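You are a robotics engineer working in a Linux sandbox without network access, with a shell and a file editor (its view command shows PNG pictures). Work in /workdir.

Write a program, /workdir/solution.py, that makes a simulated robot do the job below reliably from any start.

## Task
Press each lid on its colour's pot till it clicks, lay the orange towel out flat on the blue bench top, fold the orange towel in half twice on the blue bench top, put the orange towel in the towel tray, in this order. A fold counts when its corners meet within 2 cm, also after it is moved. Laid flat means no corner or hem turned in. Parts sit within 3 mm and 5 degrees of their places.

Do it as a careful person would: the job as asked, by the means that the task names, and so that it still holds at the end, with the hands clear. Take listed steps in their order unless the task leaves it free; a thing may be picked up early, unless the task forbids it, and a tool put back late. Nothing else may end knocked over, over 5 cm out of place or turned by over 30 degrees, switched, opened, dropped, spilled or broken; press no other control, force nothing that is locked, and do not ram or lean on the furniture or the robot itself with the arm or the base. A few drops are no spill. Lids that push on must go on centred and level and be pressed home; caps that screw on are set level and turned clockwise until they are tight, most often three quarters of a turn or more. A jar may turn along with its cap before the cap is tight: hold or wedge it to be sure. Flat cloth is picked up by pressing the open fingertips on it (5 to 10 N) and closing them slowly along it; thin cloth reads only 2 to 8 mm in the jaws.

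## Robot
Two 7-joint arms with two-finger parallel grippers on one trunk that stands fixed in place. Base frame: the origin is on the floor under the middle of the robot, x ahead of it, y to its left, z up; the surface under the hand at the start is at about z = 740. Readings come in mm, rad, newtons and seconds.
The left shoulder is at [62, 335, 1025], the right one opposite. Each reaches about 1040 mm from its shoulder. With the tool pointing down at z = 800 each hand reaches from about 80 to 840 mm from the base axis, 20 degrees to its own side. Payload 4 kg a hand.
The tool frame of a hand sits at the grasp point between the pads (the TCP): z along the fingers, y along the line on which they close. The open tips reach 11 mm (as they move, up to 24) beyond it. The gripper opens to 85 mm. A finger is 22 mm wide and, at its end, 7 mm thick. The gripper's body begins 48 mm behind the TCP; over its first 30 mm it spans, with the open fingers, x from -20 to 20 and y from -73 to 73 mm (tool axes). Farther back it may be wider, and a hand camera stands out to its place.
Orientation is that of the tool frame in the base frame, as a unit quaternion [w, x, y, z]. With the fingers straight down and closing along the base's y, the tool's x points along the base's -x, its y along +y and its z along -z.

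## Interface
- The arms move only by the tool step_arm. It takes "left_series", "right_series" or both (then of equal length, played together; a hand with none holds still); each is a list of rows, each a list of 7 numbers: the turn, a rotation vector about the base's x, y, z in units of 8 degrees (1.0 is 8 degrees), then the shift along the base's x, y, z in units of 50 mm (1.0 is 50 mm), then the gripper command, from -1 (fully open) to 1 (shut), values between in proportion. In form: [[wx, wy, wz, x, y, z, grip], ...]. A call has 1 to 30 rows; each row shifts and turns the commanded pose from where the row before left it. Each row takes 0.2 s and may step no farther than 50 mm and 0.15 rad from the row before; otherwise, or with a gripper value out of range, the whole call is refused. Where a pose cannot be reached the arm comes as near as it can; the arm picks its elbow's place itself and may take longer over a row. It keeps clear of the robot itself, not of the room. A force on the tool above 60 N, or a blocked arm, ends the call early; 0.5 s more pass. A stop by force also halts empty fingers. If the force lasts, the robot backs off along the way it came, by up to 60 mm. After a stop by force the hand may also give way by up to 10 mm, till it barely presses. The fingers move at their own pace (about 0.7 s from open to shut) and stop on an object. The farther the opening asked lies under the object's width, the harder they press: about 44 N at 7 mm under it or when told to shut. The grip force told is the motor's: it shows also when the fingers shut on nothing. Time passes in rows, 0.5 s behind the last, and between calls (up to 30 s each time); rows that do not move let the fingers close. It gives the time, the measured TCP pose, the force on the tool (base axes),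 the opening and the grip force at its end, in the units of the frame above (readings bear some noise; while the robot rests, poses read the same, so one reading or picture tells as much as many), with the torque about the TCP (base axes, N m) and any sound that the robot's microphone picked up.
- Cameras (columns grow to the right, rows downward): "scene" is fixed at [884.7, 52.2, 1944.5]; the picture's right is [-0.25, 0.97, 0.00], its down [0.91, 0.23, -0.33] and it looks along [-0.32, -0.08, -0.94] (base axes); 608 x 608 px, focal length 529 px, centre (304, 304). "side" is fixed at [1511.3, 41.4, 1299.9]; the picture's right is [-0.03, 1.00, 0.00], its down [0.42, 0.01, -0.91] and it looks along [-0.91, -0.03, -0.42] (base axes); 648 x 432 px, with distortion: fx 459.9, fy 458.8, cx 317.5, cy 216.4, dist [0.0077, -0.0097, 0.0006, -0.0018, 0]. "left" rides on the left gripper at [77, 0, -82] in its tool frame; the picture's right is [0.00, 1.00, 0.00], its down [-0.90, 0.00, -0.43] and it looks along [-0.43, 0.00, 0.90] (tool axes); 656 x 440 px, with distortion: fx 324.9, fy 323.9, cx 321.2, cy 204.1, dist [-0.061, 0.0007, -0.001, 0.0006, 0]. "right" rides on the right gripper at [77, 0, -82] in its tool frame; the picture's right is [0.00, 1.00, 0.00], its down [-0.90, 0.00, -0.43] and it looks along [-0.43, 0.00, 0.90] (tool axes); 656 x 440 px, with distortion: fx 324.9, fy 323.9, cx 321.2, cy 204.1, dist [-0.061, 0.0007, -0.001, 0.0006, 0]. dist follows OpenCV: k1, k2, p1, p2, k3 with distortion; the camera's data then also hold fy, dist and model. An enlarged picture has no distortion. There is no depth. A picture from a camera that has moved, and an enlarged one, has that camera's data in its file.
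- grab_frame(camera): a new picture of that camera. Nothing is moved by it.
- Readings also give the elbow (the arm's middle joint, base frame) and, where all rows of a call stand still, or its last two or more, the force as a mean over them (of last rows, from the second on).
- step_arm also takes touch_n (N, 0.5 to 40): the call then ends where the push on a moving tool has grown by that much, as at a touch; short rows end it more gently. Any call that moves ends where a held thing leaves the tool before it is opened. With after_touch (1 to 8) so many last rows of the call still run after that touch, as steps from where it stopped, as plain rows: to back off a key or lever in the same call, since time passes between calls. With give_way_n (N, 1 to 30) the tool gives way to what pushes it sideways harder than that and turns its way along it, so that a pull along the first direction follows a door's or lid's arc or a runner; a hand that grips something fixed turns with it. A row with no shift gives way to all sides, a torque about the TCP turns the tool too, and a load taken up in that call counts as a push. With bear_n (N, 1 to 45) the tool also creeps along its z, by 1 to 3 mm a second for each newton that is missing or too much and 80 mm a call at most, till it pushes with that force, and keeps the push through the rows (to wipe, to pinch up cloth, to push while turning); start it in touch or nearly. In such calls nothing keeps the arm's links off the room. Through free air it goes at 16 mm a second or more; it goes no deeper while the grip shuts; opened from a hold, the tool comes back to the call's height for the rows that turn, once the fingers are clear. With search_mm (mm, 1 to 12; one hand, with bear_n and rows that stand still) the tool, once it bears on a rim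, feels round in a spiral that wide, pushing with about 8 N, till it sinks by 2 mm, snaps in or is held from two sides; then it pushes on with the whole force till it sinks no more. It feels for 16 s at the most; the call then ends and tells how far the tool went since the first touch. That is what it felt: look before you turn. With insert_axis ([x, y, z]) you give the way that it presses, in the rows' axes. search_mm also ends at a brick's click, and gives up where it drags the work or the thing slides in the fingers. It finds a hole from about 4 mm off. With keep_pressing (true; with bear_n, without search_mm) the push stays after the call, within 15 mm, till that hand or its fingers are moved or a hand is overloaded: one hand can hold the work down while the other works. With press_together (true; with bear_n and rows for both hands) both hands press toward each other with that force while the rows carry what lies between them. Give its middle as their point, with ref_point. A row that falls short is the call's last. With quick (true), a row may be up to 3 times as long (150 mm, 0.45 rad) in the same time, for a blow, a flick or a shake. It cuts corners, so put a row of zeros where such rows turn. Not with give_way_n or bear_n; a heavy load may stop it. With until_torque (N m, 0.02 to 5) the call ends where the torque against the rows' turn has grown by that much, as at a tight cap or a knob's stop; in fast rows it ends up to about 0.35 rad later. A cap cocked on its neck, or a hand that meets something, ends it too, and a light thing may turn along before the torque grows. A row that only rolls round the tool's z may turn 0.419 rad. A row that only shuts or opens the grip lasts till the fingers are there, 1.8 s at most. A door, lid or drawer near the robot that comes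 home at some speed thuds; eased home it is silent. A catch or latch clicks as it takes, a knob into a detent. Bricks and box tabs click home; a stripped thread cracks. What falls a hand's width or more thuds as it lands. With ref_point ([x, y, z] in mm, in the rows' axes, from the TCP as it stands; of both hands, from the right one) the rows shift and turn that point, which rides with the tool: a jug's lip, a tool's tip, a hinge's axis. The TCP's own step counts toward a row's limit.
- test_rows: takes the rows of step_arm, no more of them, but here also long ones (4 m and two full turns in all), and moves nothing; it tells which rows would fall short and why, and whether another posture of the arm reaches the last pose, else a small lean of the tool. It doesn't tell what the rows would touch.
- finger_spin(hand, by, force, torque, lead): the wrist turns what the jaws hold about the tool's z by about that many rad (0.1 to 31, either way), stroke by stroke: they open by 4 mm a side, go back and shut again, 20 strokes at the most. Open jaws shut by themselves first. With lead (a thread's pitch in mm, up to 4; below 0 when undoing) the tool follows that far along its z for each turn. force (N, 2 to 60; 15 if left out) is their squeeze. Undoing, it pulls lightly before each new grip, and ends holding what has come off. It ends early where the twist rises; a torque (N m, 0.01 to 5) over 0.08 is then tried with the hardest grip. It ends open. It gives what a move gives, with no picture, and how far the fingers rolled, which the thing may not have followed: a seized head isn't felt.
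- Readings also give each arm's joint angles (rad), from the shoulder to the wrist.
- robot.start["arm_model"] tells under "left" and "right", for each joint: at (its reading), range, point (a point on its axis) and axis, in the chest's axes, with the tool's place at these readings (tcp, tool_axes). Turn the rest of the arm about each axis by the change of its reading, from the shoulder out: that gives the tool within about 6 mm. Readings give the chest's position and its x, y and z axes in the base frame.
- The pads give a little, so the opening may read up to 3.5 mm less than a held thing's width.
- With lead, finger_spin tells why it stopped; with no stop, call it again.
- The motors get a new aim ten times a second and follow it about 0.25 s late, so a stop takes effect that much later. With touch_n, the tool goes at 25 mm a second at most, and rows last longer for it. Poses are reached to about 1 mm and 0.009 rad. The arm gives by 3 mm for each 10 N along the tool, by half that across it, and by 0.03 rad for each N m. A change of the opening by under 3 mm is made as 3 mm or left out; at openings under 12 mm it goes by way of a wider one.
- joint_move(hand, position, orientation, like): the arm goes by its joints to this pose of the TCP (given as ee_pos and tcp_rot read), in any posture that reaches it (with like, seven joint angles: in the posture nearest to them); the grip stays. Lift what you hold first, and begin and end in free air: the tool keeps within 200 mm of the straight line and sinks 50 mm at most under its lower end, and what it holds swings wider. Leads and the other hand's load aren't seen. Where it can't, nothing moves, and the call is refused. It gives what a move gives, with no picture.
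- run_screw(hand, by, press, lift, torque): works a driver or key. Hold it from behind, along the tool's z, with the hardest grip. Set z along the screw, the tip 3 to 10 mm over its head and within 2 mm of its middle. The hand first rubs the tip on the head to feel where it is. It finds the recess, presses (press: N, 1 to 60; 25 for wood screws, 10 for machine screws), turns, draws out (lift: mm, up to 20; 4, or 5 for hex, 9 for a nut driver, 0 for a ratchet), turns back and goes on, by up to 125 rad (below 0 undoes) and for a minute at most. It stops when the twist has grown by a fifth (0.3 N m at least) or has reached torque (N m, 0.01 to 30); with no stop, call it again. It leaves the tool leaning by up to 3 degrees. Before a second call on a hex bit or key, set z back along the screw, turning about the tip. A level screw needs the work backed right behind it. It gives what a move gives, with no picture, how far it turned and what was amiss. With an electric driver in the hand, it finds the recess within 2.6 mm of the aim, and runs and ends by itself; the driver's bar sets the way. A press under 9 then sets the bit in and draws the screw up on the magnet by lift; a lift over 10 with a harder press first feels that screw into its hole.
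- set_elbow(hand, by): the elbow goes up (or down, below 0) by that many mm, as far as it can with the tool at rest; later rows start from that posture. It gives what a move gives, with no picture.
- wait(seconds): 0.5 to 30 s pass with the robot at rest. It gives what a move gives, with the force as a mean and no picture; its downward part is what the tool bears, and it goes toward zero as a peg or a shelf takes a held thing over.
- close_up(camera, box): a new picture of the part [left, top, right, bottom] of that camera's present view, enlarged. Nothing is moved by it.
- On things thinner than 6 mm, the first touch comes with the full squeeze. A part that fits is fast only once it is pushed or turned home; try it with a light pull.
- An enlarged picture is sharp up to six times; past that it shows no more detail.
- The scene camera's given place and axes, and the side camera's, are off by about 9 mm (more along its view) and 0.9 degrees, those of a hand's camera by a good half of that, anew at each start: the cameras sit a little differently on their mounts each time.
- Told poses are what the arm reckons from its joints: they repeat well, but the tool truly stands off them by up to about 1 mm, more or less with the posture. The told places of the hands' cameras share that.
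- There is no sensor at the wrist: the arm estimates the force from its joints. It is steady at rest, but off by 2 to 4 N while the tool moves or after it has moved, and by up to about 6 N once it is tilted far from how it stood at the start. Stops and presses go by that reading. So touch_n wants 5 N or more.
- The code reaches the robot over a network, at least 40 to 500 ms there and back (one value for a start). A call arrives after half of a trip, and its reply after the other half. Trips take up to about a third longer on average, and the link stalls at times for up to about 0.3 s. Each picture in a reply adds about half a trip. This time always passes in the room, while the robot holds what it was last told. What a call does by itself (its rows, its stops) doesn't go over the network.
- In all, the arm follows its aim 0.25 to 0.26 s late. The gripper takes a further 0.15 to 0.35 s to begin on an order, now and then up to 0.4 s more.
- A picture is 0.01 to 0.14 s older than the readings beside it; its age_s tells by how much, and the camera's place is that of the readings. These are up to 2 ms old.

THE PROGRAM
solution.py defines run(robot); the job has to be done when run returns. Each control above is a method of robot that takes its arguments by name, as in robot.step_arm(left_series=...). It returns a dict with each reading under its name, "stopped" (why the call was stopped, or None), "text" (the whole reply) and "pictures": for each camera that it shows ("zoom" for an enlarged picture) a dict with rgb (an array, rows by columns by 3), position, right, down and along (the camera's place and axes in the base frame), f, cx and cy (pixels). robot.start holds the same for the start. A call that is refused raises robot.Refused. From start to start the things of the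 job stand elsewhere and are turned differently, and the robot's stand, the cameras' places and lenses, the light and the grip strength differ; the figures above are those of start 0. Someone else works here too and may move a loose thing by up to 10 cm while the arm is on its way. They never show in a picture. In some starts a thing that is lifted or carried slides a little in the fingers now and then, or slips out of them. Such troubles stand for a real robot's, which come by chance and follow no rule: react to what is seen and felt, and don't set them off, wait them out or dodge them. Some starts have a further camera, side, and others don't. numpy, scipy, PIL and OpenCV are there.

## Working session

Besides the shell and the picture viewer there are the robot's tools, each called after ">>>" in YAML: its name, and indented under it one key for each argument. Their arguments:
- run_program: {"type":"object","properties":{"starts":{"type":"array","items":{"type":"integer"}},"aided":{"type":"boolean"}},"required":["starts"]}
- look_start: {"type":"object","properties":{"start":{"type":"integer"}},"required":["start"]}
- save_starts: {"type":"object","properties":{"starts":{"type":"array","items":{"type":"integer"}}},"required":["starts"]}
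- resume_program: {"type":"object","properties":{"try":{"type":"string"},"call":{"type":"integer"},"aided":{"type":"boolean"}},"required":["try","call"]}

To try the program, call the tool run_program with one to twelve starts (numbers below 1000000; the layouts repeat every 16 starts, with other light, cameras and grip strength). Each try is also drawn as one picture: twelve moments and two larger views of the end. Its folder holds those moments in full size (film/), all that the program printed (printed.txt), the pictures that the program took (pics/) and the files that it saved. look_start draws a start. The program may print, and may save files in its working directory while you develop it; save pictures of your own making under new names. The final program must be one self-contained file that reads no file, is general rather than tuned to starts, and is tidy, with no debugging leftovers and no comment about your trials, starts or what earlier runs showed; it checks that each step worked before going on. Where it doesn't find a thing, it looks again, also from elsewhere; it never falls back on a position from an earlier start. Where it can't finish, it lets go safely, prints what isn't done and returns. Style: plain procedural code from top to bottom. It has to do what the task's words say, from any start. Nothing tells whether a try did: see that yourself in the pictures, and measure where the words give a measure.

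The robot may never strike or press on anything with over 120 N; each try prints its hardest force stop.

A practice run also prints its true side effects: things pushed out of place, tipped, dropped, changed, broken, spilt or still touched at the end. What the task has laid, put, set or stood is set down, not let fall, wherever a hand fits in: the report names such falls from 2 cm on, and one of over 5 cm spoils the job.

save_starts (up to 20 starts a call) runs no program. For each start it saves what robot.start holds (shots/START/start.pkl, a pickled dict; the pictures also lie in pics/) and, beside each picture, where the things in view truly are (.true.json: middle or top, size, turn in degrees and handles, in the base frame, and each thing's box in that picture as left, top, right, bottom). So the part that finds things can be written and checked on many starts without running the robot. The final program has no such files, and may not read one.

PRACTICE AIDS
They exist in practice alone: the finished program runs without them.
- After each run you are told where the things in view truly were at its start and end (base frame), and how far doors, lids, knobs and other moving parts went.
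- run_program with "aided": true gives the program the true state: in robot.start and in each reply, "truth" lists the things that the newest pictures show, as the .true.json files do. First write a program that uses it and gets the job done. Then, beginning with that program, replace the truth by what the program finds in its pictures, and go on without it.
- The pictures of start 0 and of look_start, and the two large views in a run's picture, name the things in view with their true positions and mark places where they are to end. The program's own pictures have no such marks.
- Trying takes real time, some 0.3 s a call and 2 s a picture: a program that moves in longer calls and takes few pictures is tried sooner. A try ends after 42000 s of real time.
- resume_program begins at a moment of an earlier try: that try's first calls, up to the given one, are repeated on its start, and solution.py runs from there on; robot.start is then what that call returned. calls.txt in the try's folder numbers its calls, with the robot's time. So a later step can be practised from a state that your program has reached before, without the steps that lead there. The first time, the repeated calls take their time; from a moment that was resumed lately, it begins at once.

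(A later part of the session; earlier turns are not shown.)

```bash
cd /workdir && ls && wc -l src/*.py && cat src/10_motion.py
```

```text
build.py
dev
pics
runs
shots
solution.py
src
src_028
src_037
src_038
src_052
src_old1
start0
v
  228 src/10_motion.py
   76 src/20_seeing.py
  273 src/30_lids.py
  110 src/35_bench.py
  187 src/40_towelsight.py
  279 src/50_handling.py
  222 src/60_spread.py
  188 src/70_fold.py
   24 src/90_run.py
 1587 total
"""Caps the four paint pots, then spreads the towel, folds it twice and lays it in the tray.

Lengths are in mm and angles in degrees, in the base frame. A pose of a hand is an array of seven:
the place of its TCP (3), the lean of its fingers toward x and y (2), its yaw and its opening.
"""
import cv2
import numpy as np
from scipy.optimize import least_squares
from scipy.spatial.transform import Rotation

HANDS = ("left", "right")
SIDE = {"left": 1, "right": -1}
OTHER = {"left": "right", "right": "left"}
SHOULDER = {"left": np.array([62.0, 335.0, 1025.0]), "right": np.array([62.0, -335.0, 1025.0])}
UPPER_ARM, FOREARM, HAND_LENGTH = 421.0, 314.0, 310.0
FINGERS_DOWN = np.diag([-1.0, 1.0, -1.0])
CAMERA_PLACE = np.array([77.0, 0.0, -82.0])
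SIGHT_LINE = np.array([-0.391, 0.0, 0.921])   # through a hand camera's picture, a little above its middle
UP = np.array([0.0, 0.0, 1.0])
BENCH = 740.0
OPEN, FINGER_WIDTH = 85.0, 22.0

state = {}   # the robot, its latest reply, and what has been found out about the room
aim = {}     # the pose that each hand was last brought to
mount = {}   # how each hand camera sits off its told place: a shift and a turn in tool axes


class Trouble(Exception):
    """The job cannot go on."""


# ---------------------------------------------------------------- geometry

def length(vector):
    return float(np.linalg.norm(vector))


def unit(vector):
    return np.asarray(vector, float) / max(length(vector), 1e-9)


def heading(angle):
    return np.array([np.cos(np.radians(angle)), np.sin(np.radians(angle))])


def left_of(direction):
    return np.array([-direction[1], direction[0]])


def angle_of(vector):
    return float(np.degrees(np.arctan2(vector[1], vector[0])))


def wrap(angle, period=360):
    return (angle + period / 2) % period - period / 2


def bearing(hand, place):
    """The direction from the hand's shoulder to a place."""
    return angle_of(np.asarray(place)[:2] - SHOULDER[hand][:2])


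def pose(place, z, yaw, opening, lean=(0, 0)):
    return np.array([place[0], place[1], z, lean[0], lean[1], yaw, opening], float)


def shifted(old, shift=(0, 0, 0), opening=None):
    new = old.copy()
    new[:len(shift)] += shift
    if opening is not None:
        new[6] = opening
    return new


def tool_axes(at):
    lean = Rotation.from_rotvec([at[4], -at[3], 0], degrees=True)
    return (lean * Rotation.from_euler("z", at[5], degrees=True)).as_matrix() @ FINGERS_DOWN


def tip_reach(opening):
    """How far the fingertips stand beyond the TCP."""
    return np.sqrt(57.15 ** 2 - (opening / 2 - 6) ** 2) - 32.85


def within_reach(hand, at):
    """Whether the arm gets there with its elbow up, neither stretched out nor too bent at the wrist."""
    fingers = tool_axes(at)[:, 2]
    wrist = at[:3] - HAND_LENGTH * fingers - SHOULDER[hand]
    far = length(wrist)
    if not 260 < far < 712:
        return False
    bend = np.arccos((FOREARM ** 2 + far ** 2 - UPPER_ARM ** 2) / (2 * FOREARM * far))
    rise = np.arctan2(wrist[2], length(wrist[:2])) - bend
    forearm = np.append(unit(wrist[:2]) * np.cos(rise), np.sin(rise))
    return forearm @ fingers > np.cos(np.radians(103))


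def leant_out(hand, at):
    """The pose with its fingers leant away from the shoulder, or toward it, as far as reaching it takes."""
    outward = heading(bearing(hand, at))
    for lean in sorted(range(-30, 80, 2), key=abs):
        new = shifted(at, [0, 0, 0, *(lean * outward)])
        if within_reach(hand, new):
            return new
    return at


# ---------------------------------------------------------------- motion

def reading(hand, name):
    return np.array(state["reply"][hand + "_" + name], float)


def measured_axes(hand):
    return Rotation.from_quat(np.roll(reading(hand, "tcp_rot"), -1)).as_matrix()


def adopt_measured_pose(hand):
    axes = measured_axes(hand)
    lean = unit(axes[:2, 2]) * np.degrees(np.arccos(np.clip(-axes[2, 2], -1, 1)))
    upright = Rotation.from_rotvec([-lean[1], lean[0], 0], degrees=True).as_matrix() @ axes
    yaw = aim[hand][5] + wrap(angle_of(-upright[:, 0]) - aim[hand][5])
    aim[hand] = np.array([*reading(hand, "ee_pos"), *lean, yaw, aim[hand][6]])


def row_between(old, new):
    turn = Rotation.from_matrix(tool_axes(new) @ tool_axes(old).T).as_rotvec(degrees=True)
    grip = np.clip(1 - 2 * new[6] / OPEN, -1, 1)
    return [round(float(value), 6) for value in (*(turn / 8), *((new[:3] - old[:3]) / 50), grip)]


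def move(*legs, step=45.0, **options):
    """Moves through the legs and tells whether the end was reached.

    A leg is a dict of poses by hand. It may also set its own "step" a row, or its least number of "rows".
    """
    hands = [hand for hand in HANDS if any(hand in leg for leg in legs)]
    track = [{hand: aim[hand] for hand in hands}]
    for leg in legs:
        start = track[-1]
        change = {hand: leg.get(hand, start[hand]) - start[hand] for hand in hands}
        rows = max(max(length(way[:3]) / leg.get("step", step), (length(way[3:5]) + abs(way[5])) / 8)
                   for way in change.values())
        rows = max(leg.get("rows", 1), int(np.ceil(rows - 1e-6)))
        for row in range(1, rows + 1):
            track.append({hand: shifted(start[hand], way[:6] * row / rows, start[hand][6] + way[6])
                          for hand, way in change.items()})
    state["told"] = ""
    for first in range(0, len(track) - 1, 30):
        part = track[first:first + 31]
        series = {hand + "_series": [row_between(old[hand], new[hand]) for old, new in zip(part, part[1:])]
                  for hand in hands}
        state["reply"] = state["robot"].step_arm(**series, **options)
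        state["told"] += state["reply"]["text"]
        aim.update(part[-1])
        cut_short = bool(state["reply"]["stopped"]) or "out of reach" in state["reply"]["text"]
        if cut_short:
            break
    for hand in hands:
        adopt_measured_pose(hand)
    return not cut_short


def set_opening(hands, opening):
    move({hand: shifted(aim[hand], opening=opening) for hand in hands})


def swing_to(hand, at):
    """Goes to a pose in free air by the joints, which also brings the elbow up."""
    posture = [-np.radians(bearing(hand, at)), 0.45, 0.0, 1.5, 0.0, 1.2, 0.0]
    orientation = np.roll(Rotation.from_matrix(tool_axes(at)).as_quat(), 1)
    try:
        state["reply"] = state["robot"].joint_move(
            hand=hand, position=at[:3].tolist(), orientation=orientation.tolist(), like=posture)
    except state["robot"].Refused:
        return False
    aim[hand] = shifted(at, opening=aim[hand][6])
    adopt_measured_pose(hand)
    return length(aim[hand][:3] - at[:3]) < 10


def raise_elbow(hand):
    try:
        state["reply"] = state["robot"].set_elbow(hand=hand, by=200)
    except state["robot"].Refused:
        pass


def travel(hand, to, height=870.0):
    """Takes an empty hand to a pose, crossing the bench at a safe height; tells whether it got there."""
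    def raised(at):
        return leant_out(hand, shifted(at, [0, 0, max(0.0, height - at[2])]))

    def cross():
        return move(*[{hand: raised(at)} for at in (aim[hand], to) if at[2] < height - 1], {hand: to})

    if cross():
        return True
    for arm in HANDS:
        raise_elbow(arm)
    if cross():
        return True
    move({hand: shifted(aim[hand], [0, 0, max(0.0, 930 - aim[hand][2])])})
    above = raised(shifted(to, [0, 0, max(0.0, 930 - to[2])]))
    return swing_to(hand, above) and move({hand: to})


def rest_pose(hand):
    place = SHOULDER[hand][:2] + [330, SIDE[hand] * 220]
    return pose(place, 1000, bearing(hand, place) + 180, OPEN)


def park(hand):
    if length(aim[hand][:3] - rest_pose(hand)[:3]) > 30:
        travel(hand, rest_pose(hand))


def take_over(robot):
    """Starts both arms off from their resting places with the elbows up."""
    state.clear()
    state.update(robot=robot, reply=robot.start, told="", twist={})
    for hand in HANDS:
        aim[hand] = pose((0, 0), 0, 180, OPEN)
        mount[hand] = np.zeros(6)
        adopt_measured_pose(hand)
    for hand in HANDS:
        if not swing_to(hand, rest_pose(hand)):
            park(hand)
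```

```bash
cd /workdir && cat src/50_handling.py src/70_fold.py
```

```text
# ---------------------------------------------------------------- handling the towel
#
# A grip is a place, the direction along which the fingers close there, and the direction in which the cloth is to
# lead off toward the other hand. Cloth buckles best along its weave, so the fingers close along an edge if one shows.

PINCH_OPENING = 40.0
NIP_OPENING = 24.0   # takes up only the top one of several layers
EASING = 14.0        # how far a new pinch is lifted before its thickness is read
HEM_INSET, SIDE_INSET = 28.0, 18.0   # how far in from the hem and from the side a corner is pinched


class Lost(Exception):
    """The towel is not held, or does not lie, as it should."""


def thickness(hand):
    return float(reading(hand, "gripper_width"))


def has_cloth(hand):
    return aim[hand][6] == 0 and thickness(hand) >= 0.8


def fingertips(hand):
    return aim[hand][:3] + tool_axes(aim[hand])[:, 2] * tip_reach(aim[hand][6])


def tips_pose(place, height, yaw, opening, lean):
    """The pose that has its fingertips over a place, their lowest edge that high above the bench."""
    at = pose(place, BENCH + height + 11 * np.sin(np.radians(length(lean))), yaw, opening, lean)
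    return shifted(at, -tool_axes(at)[:, 2] * tip_reach(opening))


def level_pose(hand, place, height, yaw, opening, lean=(0, 0)):
    """A pose with both fingertips equally high, as near that yaw and lean as the reach allows."""
    outward = bearing(hand, place)
    askew = wrap(yaw - outward, 180)
    for swivel in range(0, 91, 10):
        eased = np.sign(askew) * min(swivel, abs(askew))
        way = heading(outward + askew - eased)
        for tilt in sorted(range(-24, 25 + swivel // 3, 2), key=lambda tilt: abs(tilt - way @ lean)):
            at = tips_pose(place, height, yaw - eased, opening, tilt * way)
            if within_reach(hand, at) and within_reach(hand, shifted(at, [0, 0, 45])):
                return at
    raise Lost


def holding(hand, place, height, lead, lean=(0, 0)):
    """The pose that holds the pinched cloth over a place, leading off from the fingers along `lead`."""
    outward = bearing(hand, place)
    yaw = outward + 180 + np.clip(wrap(angle_of(lead) - state["twist"][hand] - outward - 180), -140, 140)
    for tilt in sorted(range(-30, 82, 2), key=abs):
        at = tips_pose(place, height, yaw, 0, lean + tilt * heading(outward))
        if within_reach(hand, at):
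            break
    return at


def kept_apart(places, pose_for):
    """Poses over a place for each hand, leant apart as far as wrists and cameras need; a far hand leans least."""
    for lean in range(0, 32, 2):
        toward = {hand: unit(places.get(OTHER[hand], place) - place) for hand, place in places.items()}
        poses = {hand: pose_for(hand, lean * min(1, 1 + way[0]) * way) for hand, way in toward.items()}
        wrists = [at[:3] - HAND_LENGTH * tool_axes(at)[:, 2] for at in poses.values()]
        cameras = [at[:3] + tool_axes(at) @ CAMERA_PLACE for at in poses.values()]
        if len(poses) == 1 or (length(wrists[0] - wrists[1]) > 240 and length(cameras[0] - cameras[1]) > 110):
            break
    return poses


def both_holding(middle, height, span, line=90.0, trail=0.0):
    """Both hands either side of a place, `line` pointing from the right one to the left one.

    The right hand's fingers lean by `trail` to the left of that line.
    """
    places = {hand: middle + SIDE[hand] * heading(line) * span / 2 for hand in HANDS}
    leans = {"left": 0, "right": trail * heading(line + 90)}
    return kept_apart(places, lambda hand, lean: holding(
        hand, places[hand], height, -SIDE[hand] * heading(line), lean + leans[hand]))


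def pinch_yaw(hand, place, closing, lead):
    """Of the two yaws that close the fingers along a direction, the one that leaves the wrist room to turn."""
    wanted = angle_of(lead) + 180 + 45 * SIDE[hand]
    middle = bearing(hand, place) + 180
    turn = wrap(wanted + wrap(angle_of(closing) + 90 - wanted, 180) - middle)
    return middle + (turn if abs(turn) <= 118 else wrap(turn + 180))


def pressing_poses(grips, opening):
    """The poses that put the fingertips on the bench at these grips."""
    def pressing(hand, lean):
        return level_pose(hand, grips[hand][0], -2, pinch_yaw(hand, *grips[hand]), opening, lean)

    return kept_apart({hand: grip[0] for hand, grip in grips.items()}, pressing)


def hover(poses, plan):
    """Brings the hands over these poses; tells whether the towel still lies as in the plan, if there is one."""
    if not all(travel(hand, shifted(at, [0, 0, 45]), height=at[2] + 90) for hand, at in poses.items()):
        raise Lost
    return plan is None or undisturbed(plan, poses)


def touch_down(poses, pile, plan=None):
    """Brings the fingertips down on cloth at most `pile` high, unless it has been moved; tells whether it did."""
    if not hover(poses, plan):
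        return False
    move({hand: shifted(at, [0, 0, pile + 6]) for hand, at in poses.items()}, step=20)
    move(poses, step=5, touch_n=6)
    return True


def finger_rows(hands, opening, pace, drift=None):
    """Legs that open or shut the fingers by `pace` a row, their tips level; each hand shifts by its drift meanwhile."""
    before = max(aim[hand][6] for hand in hands)
    legs = []
    for part in np.linspace(0, 1, round(abs(opening - before) / pace) + 1)[1:]:
        width = before + part * (opening - before)
        sink = tip_reach(before) - tip_reach(width)
        # Rows that also shift a little do not wait for the fingers, which then move evenly.
        legs.append({hand: shifted(aim[hand], sink * tool_axes(aim[hand])[:, 2]
                                   + part * (drift or {}).get(hand, np.array([0.5, 0, 0])), width) for hand in hands})
    return legs


def work_fingers(hands, opening, force, drift=None):
    """Opens or shuts the fingers slowly while they press on the cloth."""
    move({"rows": 2}, *finger_rows(hands, opening, 5, drift), bear_n=force)


def ease_up(grips):
    """Lifts new holds a little: the fingers only shut fully, and show what they have, once they are off the bench."""
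    halfway, lifted = ({hand: shifted(aim[hand], [0, 0, part * EASING]) for hand in grips} for part in (0.5, 1))
    move(halfway, {"rows": 1}, lifted, {"rows": 1}, step=EASING / 4)
    for hand, (place, closing, lead) in grips.items():
        state["twist"][hand] = angle_of(lead) - aim[hand][5]
        note('pinched', hand, np.round(place), 'w', thickness(hand), 'g', reading(hand, 'grasp_force'), 'lean', round(length(aim[hand][3:5])), 'twist', round(wrap(state['twist'][hand])))  #dev


def ease_down(hands):
    move({hand: shifted(aim[hand], [0, 0, -EASING]) for hand in hands}, step=EASING / 4)


def withdraw(hands):
    move({hand: shifted(aim[hand], -50 * tool_axes(aim[hand])[:, 2]) for hand in hands}, step=17)


def let_go(hands, opening=50.0):
    set_opening(hands, opening)
    withdraw(hands)


def undo_pinch(hands, opening):
    """Presses the pinched cloth on the bench again, and spreads it with the opening fingers."""
    ease_down(hands)
    work_fingers(hands, opening, 6)
    withdraw(hands)


def pinch(grips, pile, plan=None, opening=PINCH_OPENING, only=HANDS):
    """Presses the open fingertips on the cloth and closes them along it; tells whether each hand holds a fold."""
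    poses = {hand: at for hand, at in pressing_poses(grips, opening).items() if hand in only}
    if not touch_down(poses, pile, plan):
        return False
    work_fingers(poses, 0, 9)
    ease_up({hand: grips[hand] for hand in poses})
    if all(thickness(hand) > 1 for hand in poses):
        return True
    undo_pinch(poses, opening)
    return False


def smooth_out(strokes, pile):
    """Sets two fingertips down at a place and spreads them: one holds the cloth, the other wipes it outward."""
    grips = {hand: (place + 6 * outward, outward, -outward) for hand, (place, outward) in strokes.items()}
    poses = pressing_poses(grips, 12)
    closing = {hand: heading(at[5] + 90) for hand, at in poses.items()}
    outward = {hand: way * np.sign(way @ strokes[hand][1]) for hand, way in closing.items()}
    touch_down({hand: shifted(at, [0, 0, 0, *(2 * outward[hand])]) for hand, at in poses.items()}, pile)
    work_fingers(strokes, 70, 7, {hand: np.append(29 * way, 0) for hand, way in outward.items()})
    withdraw(strokes)
    report('smoothed')  #dev


def fingers_fit(place, closing):
    reach = PINCH_OPENING / 2 + 14
    return all(room_at(point) > 3 for point in patch(place, closing, (-reach, 0, reach), left_of(closing), (-13, 13)))


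def corner_grip(corner, deep=False):
    """A grip at a point of the outline where the fingers have room, or None."""
    tip, hem, side, inward = (corner[part] for part in ("tip", "hem", "side", "inward"))
    grips = [(tip + depth * inward, heading(angle_of(inward) + turn), inward)
             for depth in (32, 44, 56) for turn in (0, 30, -30, 60, -60)]
    if corner["woven"] and deep:
        grips.insert(0, (tip + 60 * inward, side, inward))
    elif corner["woven"]:
        grips[:0] = [(tip + (SIDE_INSET + more) * hem + (HEM_INSET + further) * side, side, hem)
                     for more, further in ((0, 0), (12, 0), (0, 12))]
    return next((grip for grip in grips if fingers_fit(*grip[:2])), None)


def take_corner(hand, corner, deep=False, first_opening=PINCH_OPENING):
    """Looks closely at a point of the outline and pinches it up; gives it as seen then, or None."""
    expected = corner["tip"]
    for opening in (first_opening, PINCH_OPENING):
        grip = corner_grip(corner, deep)
        if grip is None:
            return None
        turn = wrap(pinch_yaw(hand, *grip) - bearing(hand, grip[0]) - 180)
        plan = plan_of(look(hand, corner["tip"] + 10 * corner["inward"], BENCH, 250, np.clip(turn, -90, 90)))
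        close = [seen for seen in corners_of(plan) if length(seen["tip"] - expected) < 45]
        note('examine', hand, np.round(corner['tip']), [(np.round(c['tip']), c['flaws']) for c in close])  #dev
        if close and close[0]["flaw"] < max(1, corner["flaw"]):
            corner = close[0]
        elif close:
            corner = dict(corner, tip=nearest([seen["tip"] for seen in close], expected, 45))
        grip = corner_grip(corner, deep)
        if grip is None or not share(plan, "cloth", grip[0]):
            return None
        if pinch({hand: grip}, 14.0 if corner["flaw"] < 1 else 30.0, opening=opening):
            return corner
    return None


def carry(*legs, step=40.0):
    """Moves hands that hold the towel, and makes sure that they still do."""
    arrived = move(*legs, step=step)
    if not arrived or not all(has_cloth(hand) for hand in HANDS if any(hand in leg for leg in legs)):
        raise Lost


def held_line():
    """Middle, span and direction of the line from the right hand's fingertips to the left one's."""
    left, right = fingertips("left")[:2], fingertips("right")[:2]
    return (left + right) / 2, length(left - right), angle_of(left - right)


def hoist(to, height, span, line):
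    """Lifts the towel with both hands till it hangs free, then takes it over a place."""
    middle, _, start = held_line()
    turn = wrap(line - start)
    carry({hand: leant_out(hand, shifted(aim[hand], [0, 0, 20])) for hand in HANDS}, step=10)
    carry(*[both_holding(middle + part ** 2 * (to - middle), 20 + min(1, 1.6 * part) * (height - 20), span,
                         start + part * turn) for part in np.linspace(0, 1, 9)[1:]], step=32)


def tauten(middle, height, most):
    """Draws the hands apart till the cloth between them pulls; gives a span that keeps it nearly taut."""
    taut = not move(both_holding(middle, height, most), step=2.5, touch_n=8)
    span = held_line()[1] - 7 * taut
    note('taut', taut, round(span), reading('left', 'ft_force'), reading('right', 'ft_force'))  #dev
    return span


def laying_path(end, direction, hanging, last_height=5.0):
    """Places and heights for a hold that lets hanging cloth touch down trailing, and lays it out up to `end`."""
    stations = [(1.25 * hanging + 70, hanging + 7), (hanging + 10, hanging - 18), (hanging - 40, hanging - 38),
                (40, 28), (0, last_height)]
    return [(end - way * direction, height) for way, height in stations]


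def put_down():
    """Lowers whatever the hands still hold onto the free strip of bench and lets go of it."""
    holders = [hand for hand in HANDS if has_cloth(hand)]
    if len(holders) == 2:
        move(both_holding(strip_place(330), 330, min(held_line()[1], 240)))
    for hand in HANDS:
        if hand not in holders[:1] and length(aim[hand][:3] - rest_pose(hand)[:3]) > 30:
            let_go([hand])
            park(hand)
    for hand in holders[:1]:
        lead = (0, -SIDE[hand])
        move({hand: leant_out(hand, shifted(aim[hand], [0, 0, max(0.0, 930 - aim[hand][2])]))},
             {hand: holding(hand, strip_place(400), 420, lead)}, {hand: holding(hand, strip_place(130), 20, lead), "step": 30})
        let_go([hand])


# ---------------------------------------------------------------- folding it and putting it away

FOLDED_ONCE = np.array([TOWEL_WIDTH, TOWEL_LENGTH / 2])
FOLDED_TWICE = np.array([TOWEL_LENGTH / 2, TOWEL_WIDTH / 2])
GRIP_MARGIN = 20.0                   # between a hold on a crease and the towel's edge
ROLL_OPENING, ROLL_LEAN = 44.0, 40.0   # of the fingers that take the folded towel by its last crease
TOWEL_TIME = 850.0                   # seconds after which no fresh attempt at the towel is begun

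# Two ways to leave a crease, as steps outward, upward and in the opening: tipping its ridge over, or letting it sink.
TIPPING = ((5, 0, 10), (10, 1, 20), (15, 2, 30), (22, 5, 30), (29, 9, 30), (34, 16, 30), (36, 32, 30), (36, 60, 30))
SINKING = ((3, 0, 10), (6, 1, 20), (8, 2, 30), (8, 10, 30), (8, 30, 30), (8, 55, 30))


def neatly_folded(shape, sizes, slack=0):
    """Whether the layers lie on each other so well that they cover hardly more than one of them does."""
    excess = shape["sizes"] - sizes
    return max(-excess.min() - 20, excess.max() - 12, *(shape["ends"] - 21), *(shape["gaps"] - 14), 4 * shape["stray"] - 16) < slack


def grips_along(middle, line, size):
    """A grip at either end of a line across the towel."""
    return {hand: (middle + SIDE[hand] * line * (size / 2 - GRIP_MARGIN), left_of(line), -SIDE[hand] * line)
            for hand in HANDS}


def leave_crease(outward, steps):
    move(*[{hand: leant_out(hand, shifted(aim[hand], [*(way * outward), rise], opening)) for hand in HANDS}
           for way, rise, opening in steps])
    report('released')  #dev


def lay_folded(path, line, trail=0.0, clearance=18.0):
    """Lifts the held crease till the halves hang together, and lays them out along a path.

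    Fingers that `trail` toward the loose ends keep the lower layers from falling short of the upper ones.
    """
    span = held_line()[1]
    hoist(path[0][0], path[0][1] + clearance, span, line)
    report('hanging')  #dev
    carry(both_holding(*path[0], span, line, trail), {"rows": 3}, step=20)
    side_view()  #dev
    carry(*[both_holding(*station, span, line, trail) for station in path[1:-1]], both_holding(*path[-1], span, line), step=18)
    report('laid')  #dev


def short_path(end, direction, drag, floor):
    """Places and heights that lay the twice folded towel out up to `end`, in the tray's width and `drag` more."""
    stations = [(153 + drag, 133), (88, 105), (56, 89), (26, 60), (5, 32), (0, 20)]
    return [(end - way * direction, floor + height) for way, height in stations]


def fold_across(plan):
    """Folds the flat towel hem to hem, with the crease away from the robot; gives its plan."""
    for _ in range(3):
        shape = shape_of(plan)
        if not lies_flat(shape):
            break
        grips = grips_along(shape["centre"], left_of(shape["along"]), TOWEL_WIDTH)
        grips = {hand: (on_stripe(plan, place, closing), closing, lead) for hand, (place, closing, lead) in grips.items()}
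        if pinch(grips, 8, plan):
            crease = strip_place(max(232, 560 - state["near"]))
            lay_folded(laying_path(crease, heading(0), TOWEL_LENGTH / 2 - 8), 90)
            leave_crease(heading(0), TIPPING)
            return overview(430, crease - [100, 0])
        plan = overview()
    raise Lost


def grips_from_hem(hem, line, inset):
    """A grip at either end of a line from the hems to the first crease, the near fingers beginning `inset` in."""
    return {"right": (hem + (inset + FINGER_WIDTH / 2) * line, left_of(line), line),
            "left": (hem + (FOLDED_ONCE[1] - 14) * line, left_of(line), -line)}


def pinch_both_layers(plan, hem, line, inset):
    """Pinches up the doubled towel; loose layers only move as one where the fingertips press on their very edge."""
    if not hover(pressing_poses(grips_from_hem(hem, line, inset), PINCH_OPENING), plan):
        return False
    before = plan_of(snap("right"), BENCH + 1)
    hem = edge_near(before, hem, line)
    grips = grips_from_hem(hem, line, inset)
    if not pinch(grips, 10, only=["right"]):
        return False
    eased = aim["right"]
    move({"right": shifted(eased, [0, 0, 12])}, step=6)
    after = plan_of(snap("right"), BENCH + 1)
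    # A layer that was missed stays behind at one side at least, while the lifted one is drawn in.
    sides = [(hem + 20 * line - 135 * inward, inward) for inward in (left_of(line), -left_of(line))]
    drawn_in = [(edge_near(after, *side) - edge_near(before, *side)) @ side[1] for side in sides]
    note('drawn in', hem, inset, np.round(drawn_in, 1)); report('lifted')  #dev
    if min(drawn_in) > 9.5 and pinch(grips, 16, only=["left"]):
        return True
    move({"right": eased}, step=6)
    undo_pinch(["right"], PINCH_OPENING)
    return False


def fold_again(plan):
    """Folds the doubled towel side to side, with the crease to the right; gives its plan."""
    for count, inset in enumerate((2, 4, 2, 0, 5)):
        shape = shape_of(plan)
        if not neatly_folded(shape, FOLDED_ONCE, 14 if count else 0):
            break
        line = left_of(shape["along"]) * np.sign(left_of(shape["along"])[0])
        if pinch_both_layers(plan, shape["centre"] - shape["sizes"][1] / 2 * line, line, inset):
            crease = np.array([shape["centre"][0], state["middle"] - 20])
            lay_folded(short_path(crease, heading(-90), 30, 0), 0, 35)
            leave_crease(heading(-90), SINKING)
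            return overview(400, crease + [0, 50])
        plan = overview(430, shape["centre"])
    raise Lost


def grip_crease(plan, end, line):
    """Takes the roll that the last crease makes by its faces; tells whether both hands hold it.

    At the hems, where the inner layers are loose, the fingers lean so that the lower one can slide in under the roll.
    """
    inward = left_of(line)
    grips = grips_from_hem(end + 12 * inward, line, 2)
    poses = pressing_poses(grips, ROLL_OPENING)
    place = grips["right"][0]
    shut = holding("right", place, 1, line, ROLL_LEAN * inward)
    _, closing, fingers = tool_axes(shut).T
    poses["right"] = shifted(shut, -55 * fingers - 45 * UP, 60)
    if not hover(poses, plan):
        return False
    edge = edge_near(plan_of(snap("right"), BENCH + 7), place + 12 * line, inward) - 12 * line
    note('roll', np.round(place, 1), np.round(edge, 1))  #dev
    rise = np.sign(closing[2]) * closing * ROLL_OPENING / 2
    under = shifted(shut, np.append(edge + 4 * inward - place, 0) + rise, ROLL_OPENING)
    move({"right": shifted(under, [*(-24 * inward), 14])}, {"right": shifted(under, -20 * inward)},
         {"right": under, "left": shifted(poses["left"], [0, 0, 9])}, step=12)
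    report('down')  #dev
    move(*finger_rows(HANDS, 0, 6, {"right": -rise}), {"rows": 2})
    report('shut')  #dev
    ease_up(grips)
    report('eased')  #dev
    if all(thickness(hand) > 1 for hand in HANDS):
        return True
    ease_down(HANDS)
    move(*finger_rows(HANDS, ROLL_OPENING, 8, {"right": rise}), {"rows": 2})
    withdraw(HANDS)
    return False


def put_in_tray(plan):
    """Takes the folded towel by its last crease into the tray, and checks that it lies there as neatly."""
    find_tray([state["tray"][0]] + tray_spots())
    centre, along, _ = state["tray"]
    for count in range(4):
        shape = shape_of(plan)
        if not neatly_folded(shape, FOLDED_TWICE, 8 if count else 0):
            break
        line = shape["along"]
        if grip_crease(plan, shape["centre"] - shape["sizes"] / 2 @ [line, left_of(line)], line):
            lay_folded(short_path(centre - 68 * left_of(along), -left_of(along), 0, 4), angle_of(along), 35, 50)
            leave_crease(-left_of(along), SINKING)
            move({hand: leant_out(hand, shifted(aim[hand], -110 * tool_axes(aim[hand])[:, 2])) for hand in HANDS})
            shape = shape_of(overview(400, centre))
            if neatly_folded(shape, FOLDED_TWICE, 2) and max(outside("tray", corner) for corner in shape["corners"]) < 0:
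                return
            break
        plan = overview(400, shape["centre"])
    raise Lost


def see_to_towel():
    """Spreads, folds and puts away the towel, beginning again wherever a step has gone wrong."""
    find_free_strip()
    state["deadline"] = state["reply"]["time"] + TOWEL_TIME
    for attempt in range(5):
        plan = spread_towel(stacked=attempt > 0)
        note('STAGE flat')  #dev
        try:
            plan = fold_across(plan)
            note('STAGE fold1')  #dev
            plan = fold_again(plan)
            note('STAGE fold2')  #dev
            put_in_tray(plan)
            note('STAGE tray')  #dev
            return
        except Lost:
            note('LOST', __import__('traceback').format_exc().split('File')[-2:])  #dev
            put_down()
    raise Trouble("the towel did not come out neatly folded")
```

```bash
cd /workdir && cat src/60_spread.py src/90_run.py; cat dev/common.py dev/exp22.py dev/expA.py
```

```text
# ---------------------------------------------------------------- laying it out flat

HEM_SPAN = TOWEL_WIDTH - 2 * SIDE_INSET   # between two holds on the corners of a hem
HEM_DROP = TOWEL_LENGTH - HEM_INSET - 8   # how far the towel hangs down from them
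CLEAN = 0.8                               # the most flaw that a corner may have to be trusted as one of the towel's own


def hand_for(corner):
    """The hand that, holding this corner, has the hem hanging on the robot's side of its fingers."""
    return "left" if left_of(corner["hem"]) @ corner["side"] > 0 else "right"


def can_pinch(hand, corner):
    try:
        pressing_poses({hand: corner_grip(corner)}, PINCH_OPENING)
    except Lost:
        return False
    return True


def take_hold(plan, stacked, skip):
    """Pinches the towel at its best corner after `skip` of them; gives the hand, and whether that corner is clean."""
    corners = [corner for corner in corners_of(plan) if corner_grip(corner)]
    for corner in (corners[skip:] + corners[:skip])[:4]:
        fitting = hand_for(corner) if corner["woven"] else "left" if corner["inward"][1] < 0 else "right"
        hand = fitting if can_pinch(fitting, corner) else OTHER[fitting]
        park(OTHER[hand])
        taken = take_corner(hand, corner, first_opening=PINCH_OPENING if corner["woven"] and not stacked else NIP_OPENING)
        if taken:
            return hand, taken["flaw"] < CLEAN and hand_for(taken) == hand
    raise Lost


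def trail_out(hand):
    """Hangs the towel from a hand and trails it out on the bench; gives the corners at its end, the best first."""
    side = SIDE[hand]
    rise = leant_out(hand, shifted(aim[hand], [0, 0, max(0.0, 930 - aim[hand][2])]))
    carry({hand: rise}, {hand: holding(hand, strip_place(210, -side * 140), 530, (0, -side))}, {"rows": 3})
    carry({hand: holding(hand, strip_place(210, side * 120), 270, (0, -side))},
          {hand: holding(hand, strip_place(210, side * 225), 150, (0, -side))}, step=30)
    expected = strip_place(210, -side * 60)
    plan = plan_of(look(OTHER[hand], expected, BENCH, 400, side * 90 - bearing(OTHER[hand], expected)))
    trailing = [corner for corner in corners_of(plan)
                if length(corner["tip"] - fingertips(hand)[:2]) > 215 and side * corner["inward"][1] > -0.2]
    note('trailing', [(np.round(c['tip']), c['flaws']) for c in trailing])  #dev
    return sorted(trailing, key=lambda corner: 40 * np.clip(corner["flaw"], 1, 2) + side * corner["tip"][1])


def leave_lying(hand):
    """Lowers a hold to the bench and lets go, without disturbing the rest of the towel."""
    park(OTHER[hand])
    place = np.clip(fingertips(hand)[:2], strip_place(0, -160), strip_place(600, 160))
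    move({hand: holding(hand, place, 15, (0, -SIDE[hand]))}, step=30)
    let_go([hand])


def lay_as_triangle(keeper):
    """Lays the towel down from two opposite ends and lets go of one; the corners between point to the robot."""
    free, side = OTHER[keeper], SIDE[keeper]
    span = np.clip(held_line()[1] - 10, 240, 320)
    carry(both_holding(strip_place(200), 280, span), both_holding(strip_place(150), 390, span))
    span = tauten(strip_place(150), 390, 390)
    carry(both_holding(strip_place(20), 330, span), {"rows": 2}, step=25)
    side_view()  #dev
    aside = next((side * way for way in range(-20, 90, 10)
                  if room_at(strip_place(360, side * (way - span / 2))) > 60), side * 90)
    carry(both_holding(strip_place(125), 215, span), both_holding(strip_place(320, aside), 72, span),
          both_holding(strip_place(360, aside), 68, span), step=26)
    carry({free: holding(free, strip_place(360, aside - side * (span / 2 - 15)), 20, (0, side))}, step=20)
    let_go([free])
    raise_elbow(keeper)


def take_other_end_of_hem(keeper):
    """Looks for the corner whose hem runs to the hand that holds the triangle, and pinches it with the other."""
    free, held = OTHER[keeper], fingertips(keeper)[:2]
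    corners = corners_of(plan_of(look(free, held - [200, SIDE[keeper] * 150], BENCH, 380)))
    note('peaks', keeper, np.round(held), [(np.round(c['tip']), round(float(c['flaw']), 1), round(c['hem'] @ unit(held - c['tip']), 2), round(length(held - c['tip']))) for c in corners])  #dev
    for corner in corners:
        to_keeper = held - corner["tip"]
        if corner["woven"] and corner["hem"] @ unit(to_keeper) > 0.88 and 155 < length(to_keeper) < TOWEL_WIDTH + 5:
            return take_corner(free, corner) is not None
    return False


def take_hem_by_triangle(plan, stacked, skip):
    """Tries to get hold of both ends of a hem of the crumpled towel; where it cannot, it leaves cleaner corners bare."""
    keeper, trusted = take_hold(plan, stacked, skip)
    trailing = trail_out(keeper)
    trusted = trusted and thickness(keeper) < 3.5
    note('keeper', keeper, trusted, thickness(keeper), [round(float(c['flaw']), 1) for c in trailing])  #dev
    if trusted or all(corner["flaw"] >= CLEAN for corner in trailing):
        if any(take_corner(OTHER[keeper], corner, deep=trusted) for corner in trailing[:2]):
            lay_as_triangle(keeper)
            if take_other_end_of_hem(keeper):
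                return True
    leave_lying(keeper)
    return False


def take_bare_hem(ends):
    """Pinches both ends of a hem at once; tells whether it has them."""
    left, right = sorted(ends, key=lambda end: -end["tip"][1] - 0.15 * SIDE[hand_for(end)] * TOWEL_WIDTH / 2)
    return pinch({"left": corner_grip(left), "right": corner_grip(right)}, 24)


def lay_from_hem():
    """Lays the towel down toward the robot, till the held hem is past the bench's edge and can fall open there."""
    span = np.clip(held_line()[1], 200, HEM_SPAN - 8)
    hoist(strip_place(300), HEM_DROP + 45, span, 90)
    span = tauten(strip_place(300), HEM_DROP + 45, HEM_SPAN)
    path = laying_path(strip_place(-24), heading(180), HEM_DROP)
    carry(both_holding(path[0][0], HEM_DROP + 30, span), both_holding(*path[0], span), {"rows": 2}, step=25)
    side_view()  #dev
    beyond = strip_place(max(-50, 212 - state["near"]))
    carry(*[both_holding(*station, span) for station in path[1:-1]], both_holding(beyond, 12, span), step=24)
    report('laid')  #dev
    let_go(HANDS)


def hangs_over_edge(outline):
    """Whether the towel lies open across the bench's near edge."""
    at_edge = outline[outline[:, 0] < state["near"] + 22]
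    far_end = outline[outline[:, 0] > outline[:, 0].max() - 70]
    return len(at_edge) > 0 and np.ptp(at_edge[:, 1]) > 200 and np.ptp(far_end[:, 1]) > 250


def front():
    """How far in from the near edge the hands can work on a hem."""
    return max(28, 315 - state["near"])


def draw_in(plan):
    """Presses the shut fingertips on the towel's far end and slides it till all of it is on the bench."""
    shape = shape_of(plan)
    far = shape["corners"][np.argsort(shape["corners"][:, 0])[2:]]
    across = unit(far[0] - far[1]) * np.sign(far[0][1] - far[1][1])
    start, goal = far.mean(0) + 75 * left_of(across), strip_place(front() + TOWEL_LENGTH - 75)

    def pressing(part):
        way = unit(across + part * (heading(90) - across))
        return {hand: level_pose(hand, start + part * (goal - start) + SIDE[hand] * 122 * way, -2, 180, 0) for hand in HANDS}

    touch_down(pressing(0), 12)
    move({"rows": 2}, *[{hand: shifted(at, [0, 0, 2]) for hand, at in pressing(part).items()}
                        for part in np.linspace(0.1, 1, 10)], step=16, bear_n=7)
    withdraw(HANDS)


def lies_flat(shape):
    """Whether the towel shows its full size, straight edges and all four corners."""
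    full_size = np.all(shape["sizes"] > [TOWEL_LENGTH - 6, TOWEL_WIDTH - 15])
    return full_size and shape["ends"].max() < 14 and shape["gaps"].max() < 9 and shape["stray"] < 2.5


def nearly_flat(shape):
    return np.all(shape["sizes"] > [TOWEL_LENGTH - 70, TOWEL_WIDTH - 14]) and shape["stray"] < 4.2


def smooth_corners(shape):
    """Wipes out the corners that are curled or turned in, and the near hem if that is folded back."""
    along, folded_back = shape["along"], TOWEL_LENGTH - shape["sizes"][0]
    for end in (-1, 1):
        strokes = {}
        for corner, gap in zip(shape["corners"], shape["gaps"]):
            side = np.sign((corner - shape["centre"]) @ left_of(along))
            hand, outward = "left" if side > 0 else "right", unit(end * along + side * left_of(along))
            if end * (corner - shape["centre"]) @ along < 0:
                continue
            if end < 0 and folded_back > 12:
                strokes[hand] = (corner + (folded_back + 26) * along - side * 30 * left_of(along), -along)
            elif gap > 6:
                strokes[hand] = (corner - max(70, 2 * gap + 26) * outward, outward)
        note('strokes', end, list(strokes))  #dev
        if strokes:
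            for hand in set(HANDS) - set(strokes):
                park(hand)
            smooth_out(strokes, 14)


def spread_towel(stacked):
    """Lays the towel out flat, choosing each move by how it lies; gives its plan.

    `stacked` tells that it may still be folded, so that what looks like a corner is several of them.
    """
    draws = wipes = hem_grasps = losses = 0
    while True:
        plan = overview()
        shape = shape_of(plan)
        if lies_flat(shape):
            return plan
        stacked = stacked and not nearly_flat(shape)
        hems = [hem for hem in bare_hems(plan) if all(corner_grip(end) for end in hem)]
        try:
            if hangs_over_edge(plan["outline"]) and draws < 2 and not stacked:
                note('ACTION draw')  #dev
                draws += 1
                draw_in(plan)
            elif nearly_flat(shape) and wipes < 1:
                note('ACTION smooth')  #dev
                wipes += 1
                smooth_corners(shape)
            elif state["reply"]["time"] > state["deadline"]:
                raise Trouble("the towel could not be laid out flat in time")
            else:
                note('ACTION', hem_grasps, [[(np.round(c['tip']), round(float(c['flaw']), 1)) for c in hem] for hem in hems])  #dev
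                if hems and hem_grasps < 3 and not stacked:
                    hem_grasps += 1
                    held = take_bare_hem(hems[-1 if nearly_flat(shape) else 0])
                else:
                    hem_grasps = 0
                    held = take_hem_by_triangle(plan, stacked, losses % 3)
                stacked, losses = False, 0
                if held:
                    lay_from_hem()
                    draws = wipes = 0
        except Lost:
            note('LOST', __import__('traceback').format_exc().split('File')[-2:])  #dev
            losses += 1
            put_down()


def run(robot):
    robot = Trace(robot); globals()['note'] = robot.note  #dev
    take_over(robot)
    steps = [(cap_pots, "pressing all lids on"), (see_to_towel, "spreading and folding the towel and putting it in the tray")]
    try:
        while steps:
            steps[0][0]()
            del steps[0]
        print("The lids are on, and the towel lies folded in the tray.")
    except Trouble as trouble:
        print(f"Stopped, as {trouble}. Not done:", "; ".join(words for _, words in steps))
    for hand in HANDS:
        park(hand)


def side_view():  #dev
    if 'side' in state["robot"].start["pictures"]: state["robot"].grab_frame(camera="side")  #dev
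def report(tag):  #dev
    for t in state['reply'].get('truth', []):  #dev
        if t['name'] == 'orange towel':  #dev
            o = np.array(t['own_corners']); d = lambda i, j: round(length(o[i] - o[j]))  #dev
            note('REPORT', tag, 'hems', d(0, 1), d(3, 2), 'sides', d(0, 3), d(1, 2), 'diag', d(0, 2), d(1, 3), 'top', t['top_z'], 'open', t['lies_open'], np.round(o - [0, 0, 740]).astype(int).tolist())  #dev
def truth(name):
    for t in state['reply'].get('truth',[]):
        if t['name']==name: return t
def own(): return np.array(truth('orange towel')['own_corners'])
def dev_zone():
    import os,json,glob
    n=int(os.getcwd().split('start')[-1]); state['n']=n; T={}
    for f in sorted(glob.glob(f'/workdir/shots/{n%16}/pics/*.true.json')):
        d=json.load(open(f)); T.update({t['name']:t for t in (d if isinstance(d,list) else d['things'])})
    b=T['blue bench top']['top']; t=T['tray']; a=np.radians(t['yaw'])
    edge=t['top'][1]-120*abs(np.sin(a))-150*abs(np.cos(a))
    state['near']=b[0]-359; state['middle']=(edge+b[1]-270)/2; state['T']=T; state['rack']=(np.array([state['near']+199,b[1]-300]),heading(0),np.array([152,30]))
    state['tray']=(np.array(t['top'][:2]),heading(wrap(t['yaw']+90,180)),np.array([150,120])); state['twist']={h:180 for h in HANDS}; state['deadline']=1e9
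def dev_start(robot,resume=False):
    import pickle
    robot = Trace(robot); globals()['note'] = robot.note
    if resume:
        state.update(robot=robot,reply=robot.start,told='')
        for h in HANDS:
            aim[h]=pose((0,0),0,bearing(h,reading(h,'ee_pos'))+180,0 if thickness(h)<12 else thickness(h)); adopt_measured_pose(h)
    else: take_over(robot)
    dev_zone(); M=pickle.load(open('/workdir/dev/mounts.pkl','rb'))
    if state['n'] in M: mount.update(M[state['n']])
    else: survey()
def rel(tag,mid=None,line=None):
    if mid is None: mid,_,line=held_line()
    o=own(); a=heading(line); note('REL',tag,[(round((p[:2]-mid)@a),round((p[:2]-mid)@left_of(a)),round(p[2]-740)) for p in o],'most',round(max(length(p-q) for p in o for q in o)),'flat',round(max(length((p-q)[:2]) for p in o for q in o)),'top',truth('orange towel')['top_z'],[(thickness(h),float(reading(h,'grasp_force')),float(reading(h,'ft_force')[2])) for h in HANDS])
def pics():
    for h in HANDS: state['robot'].grab_frame(camera=h)
    side_view()
def slant_pose(hand,target,distance,extra,turn=0):
    out=bearing(hand,target)+turn; at=pose((0,0),0,out+180,OPEN,(23+extra)*heading(out))
    at[:3]=target-tool_axes(at)@(CAMERA_PLACE+distance*SIGHT_LINE); return at
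def zoom(hand,target,half=55):
    v=snap(hand); c=to_pixels(v,target)[0]; c=np.clip(c,[half*1.5,half],[655-half*1.5,439-half])
    state['robot'].close_up(camera=hand,box=[int(c[0]-half*1.5),int(c[1]-half),int(c[0]+half*1.5),int(c[1]+half)])
def moved(tag,o0):
    note('MOVED',tag,np.round(own()-o0).astype(int).tolist(),'top',truth('orange towel')['top_z'],[(thickness(h),float(reading(h,'grasp_force'))) for h in HANDS],np.round(fingertips('right'),1))
def side_zoom(target,half=45):
    if 'side' not in state['cams']: return
    p=state['cams']['side']; d=np.array(target)-p['position']; z=d@np.array(p['along'])
    c=np.array([p['cx']+p['f']*(d@np.array(p['right']))/z,p['cy']+p['f']*(d@np.array(p['down']))/z])
    state['robot'].close_up(camera='side',box=[int(c[0]-half*1.5),int(c[1]-half),int(c[0]+half*1.5),int(c[1]+half)])
def cams(robot):
    state['cams']={}
    for c in ('side','scene'):
        try: state['cams'][c]=state['robot'].grab_frame(camera=c)['pictures'][c]
        except state['robot'].Refused: pass
def log(tag):
    o=own(); f=fingertips('right'); idx=[3,0,1,2]
    tr=[round(o[i][1]-f[1]) for i in idx]
    note('LOG',tag,'h',round(f[2]-740),'trail',tr,'rel',[t-tr[1] for t in tr],'z',[round(o[i][2]-740) for i in idx],'x',[round(o[i][0]) for i in idx],'most',round(max(length(p-q) for p in o for q in o)))
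TAIL=[(56,89),(26,60),(5,32),(0,20)]
V=[('A drag30',[(183,133),(88,105)]+TAIL,35,18),
('B drag0',[(153,133),(88,105)]+TAIL,35,18),
('C',[(128,135),(88,108)]+TAIL,35,18),
('D',[(115,135),(85,105),(56,80),(26,55),(5,30),(0,20)],35,18),
('G',[(100,135),(75,105),(50,72),(20,40),(0,20)],35,18),
('C45',[(128,135),(88,108)]+TAIL,48,18),
('C0',[(128,135),(88,108)]+TAIL,0,18),
('Bfast',[(153,133),(88,105)]+TAIL,35,45),
('Bslow',[(153,133),(88,105)]+TAIL,35,8),
('diag',[(135,135),(20,30),(0,20)],35,18),
('late',[(150,140),(100,122),(60,100),(25,66),(5,32),(0,20)],35,18),
('longdrag',[(260,133),(130,108),(60,70),(0,20)],35,18),
('A again',[(183,133),(88,105)]+TAIL,35,18),
('C again',[(128,135),(88,108)]+TAIL,35,18)]
def run(robot):
    dev_start(robot,True); state['near']=321.; state['middle']=-86.5; cams(robot)
    plan=plan_of(snap('left')); shape=shape_of(plan)
    line = left_of(shape["along"]) * np.sign(left_of(shape["along"])[0])
    if not pinch_both_layers(plan, shape["centre"] - shape["sizes"][1] / 2 * line, line, 2): return
    span=held_line()[1]; x=shape['centre'][0]; P=lambda w,h,t=0: both_holding(np.array([x,-106.+w]),h,span,0,t)
    hoist(np.array([x,60.]),152,span,0)
    for name,st,tilt,step in V:
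        carry(P(st[0][0],152,tilt),{'rows':3},step=20); log('hang')
        carry(P(*st[0],tilt),{'rows':3},step=20)
        carry(*[P(*s,tilt) for s in st[1:-1]],P(*st[-1]),step=step); log(name)
        side_zoom([560,-50,790])
        carry(P(10,60),P(50,120),P(110,152),step=25)
TOWEL_TIME = 170
def run(robot):
    robot = Trace(robot); globals()['note'] = robot.note
    take_over(robot); raise_elbow('right'); note('elbow',reading('right','elbow')); state['inject'] = 1.8
    for step in (cap_pots, see_to_towel):
        try: step(); print('done', step.__name__)
        except Trouble as t: print('TROUBLE', t); park('right')
    for hand in HANDS: park(hand)
```

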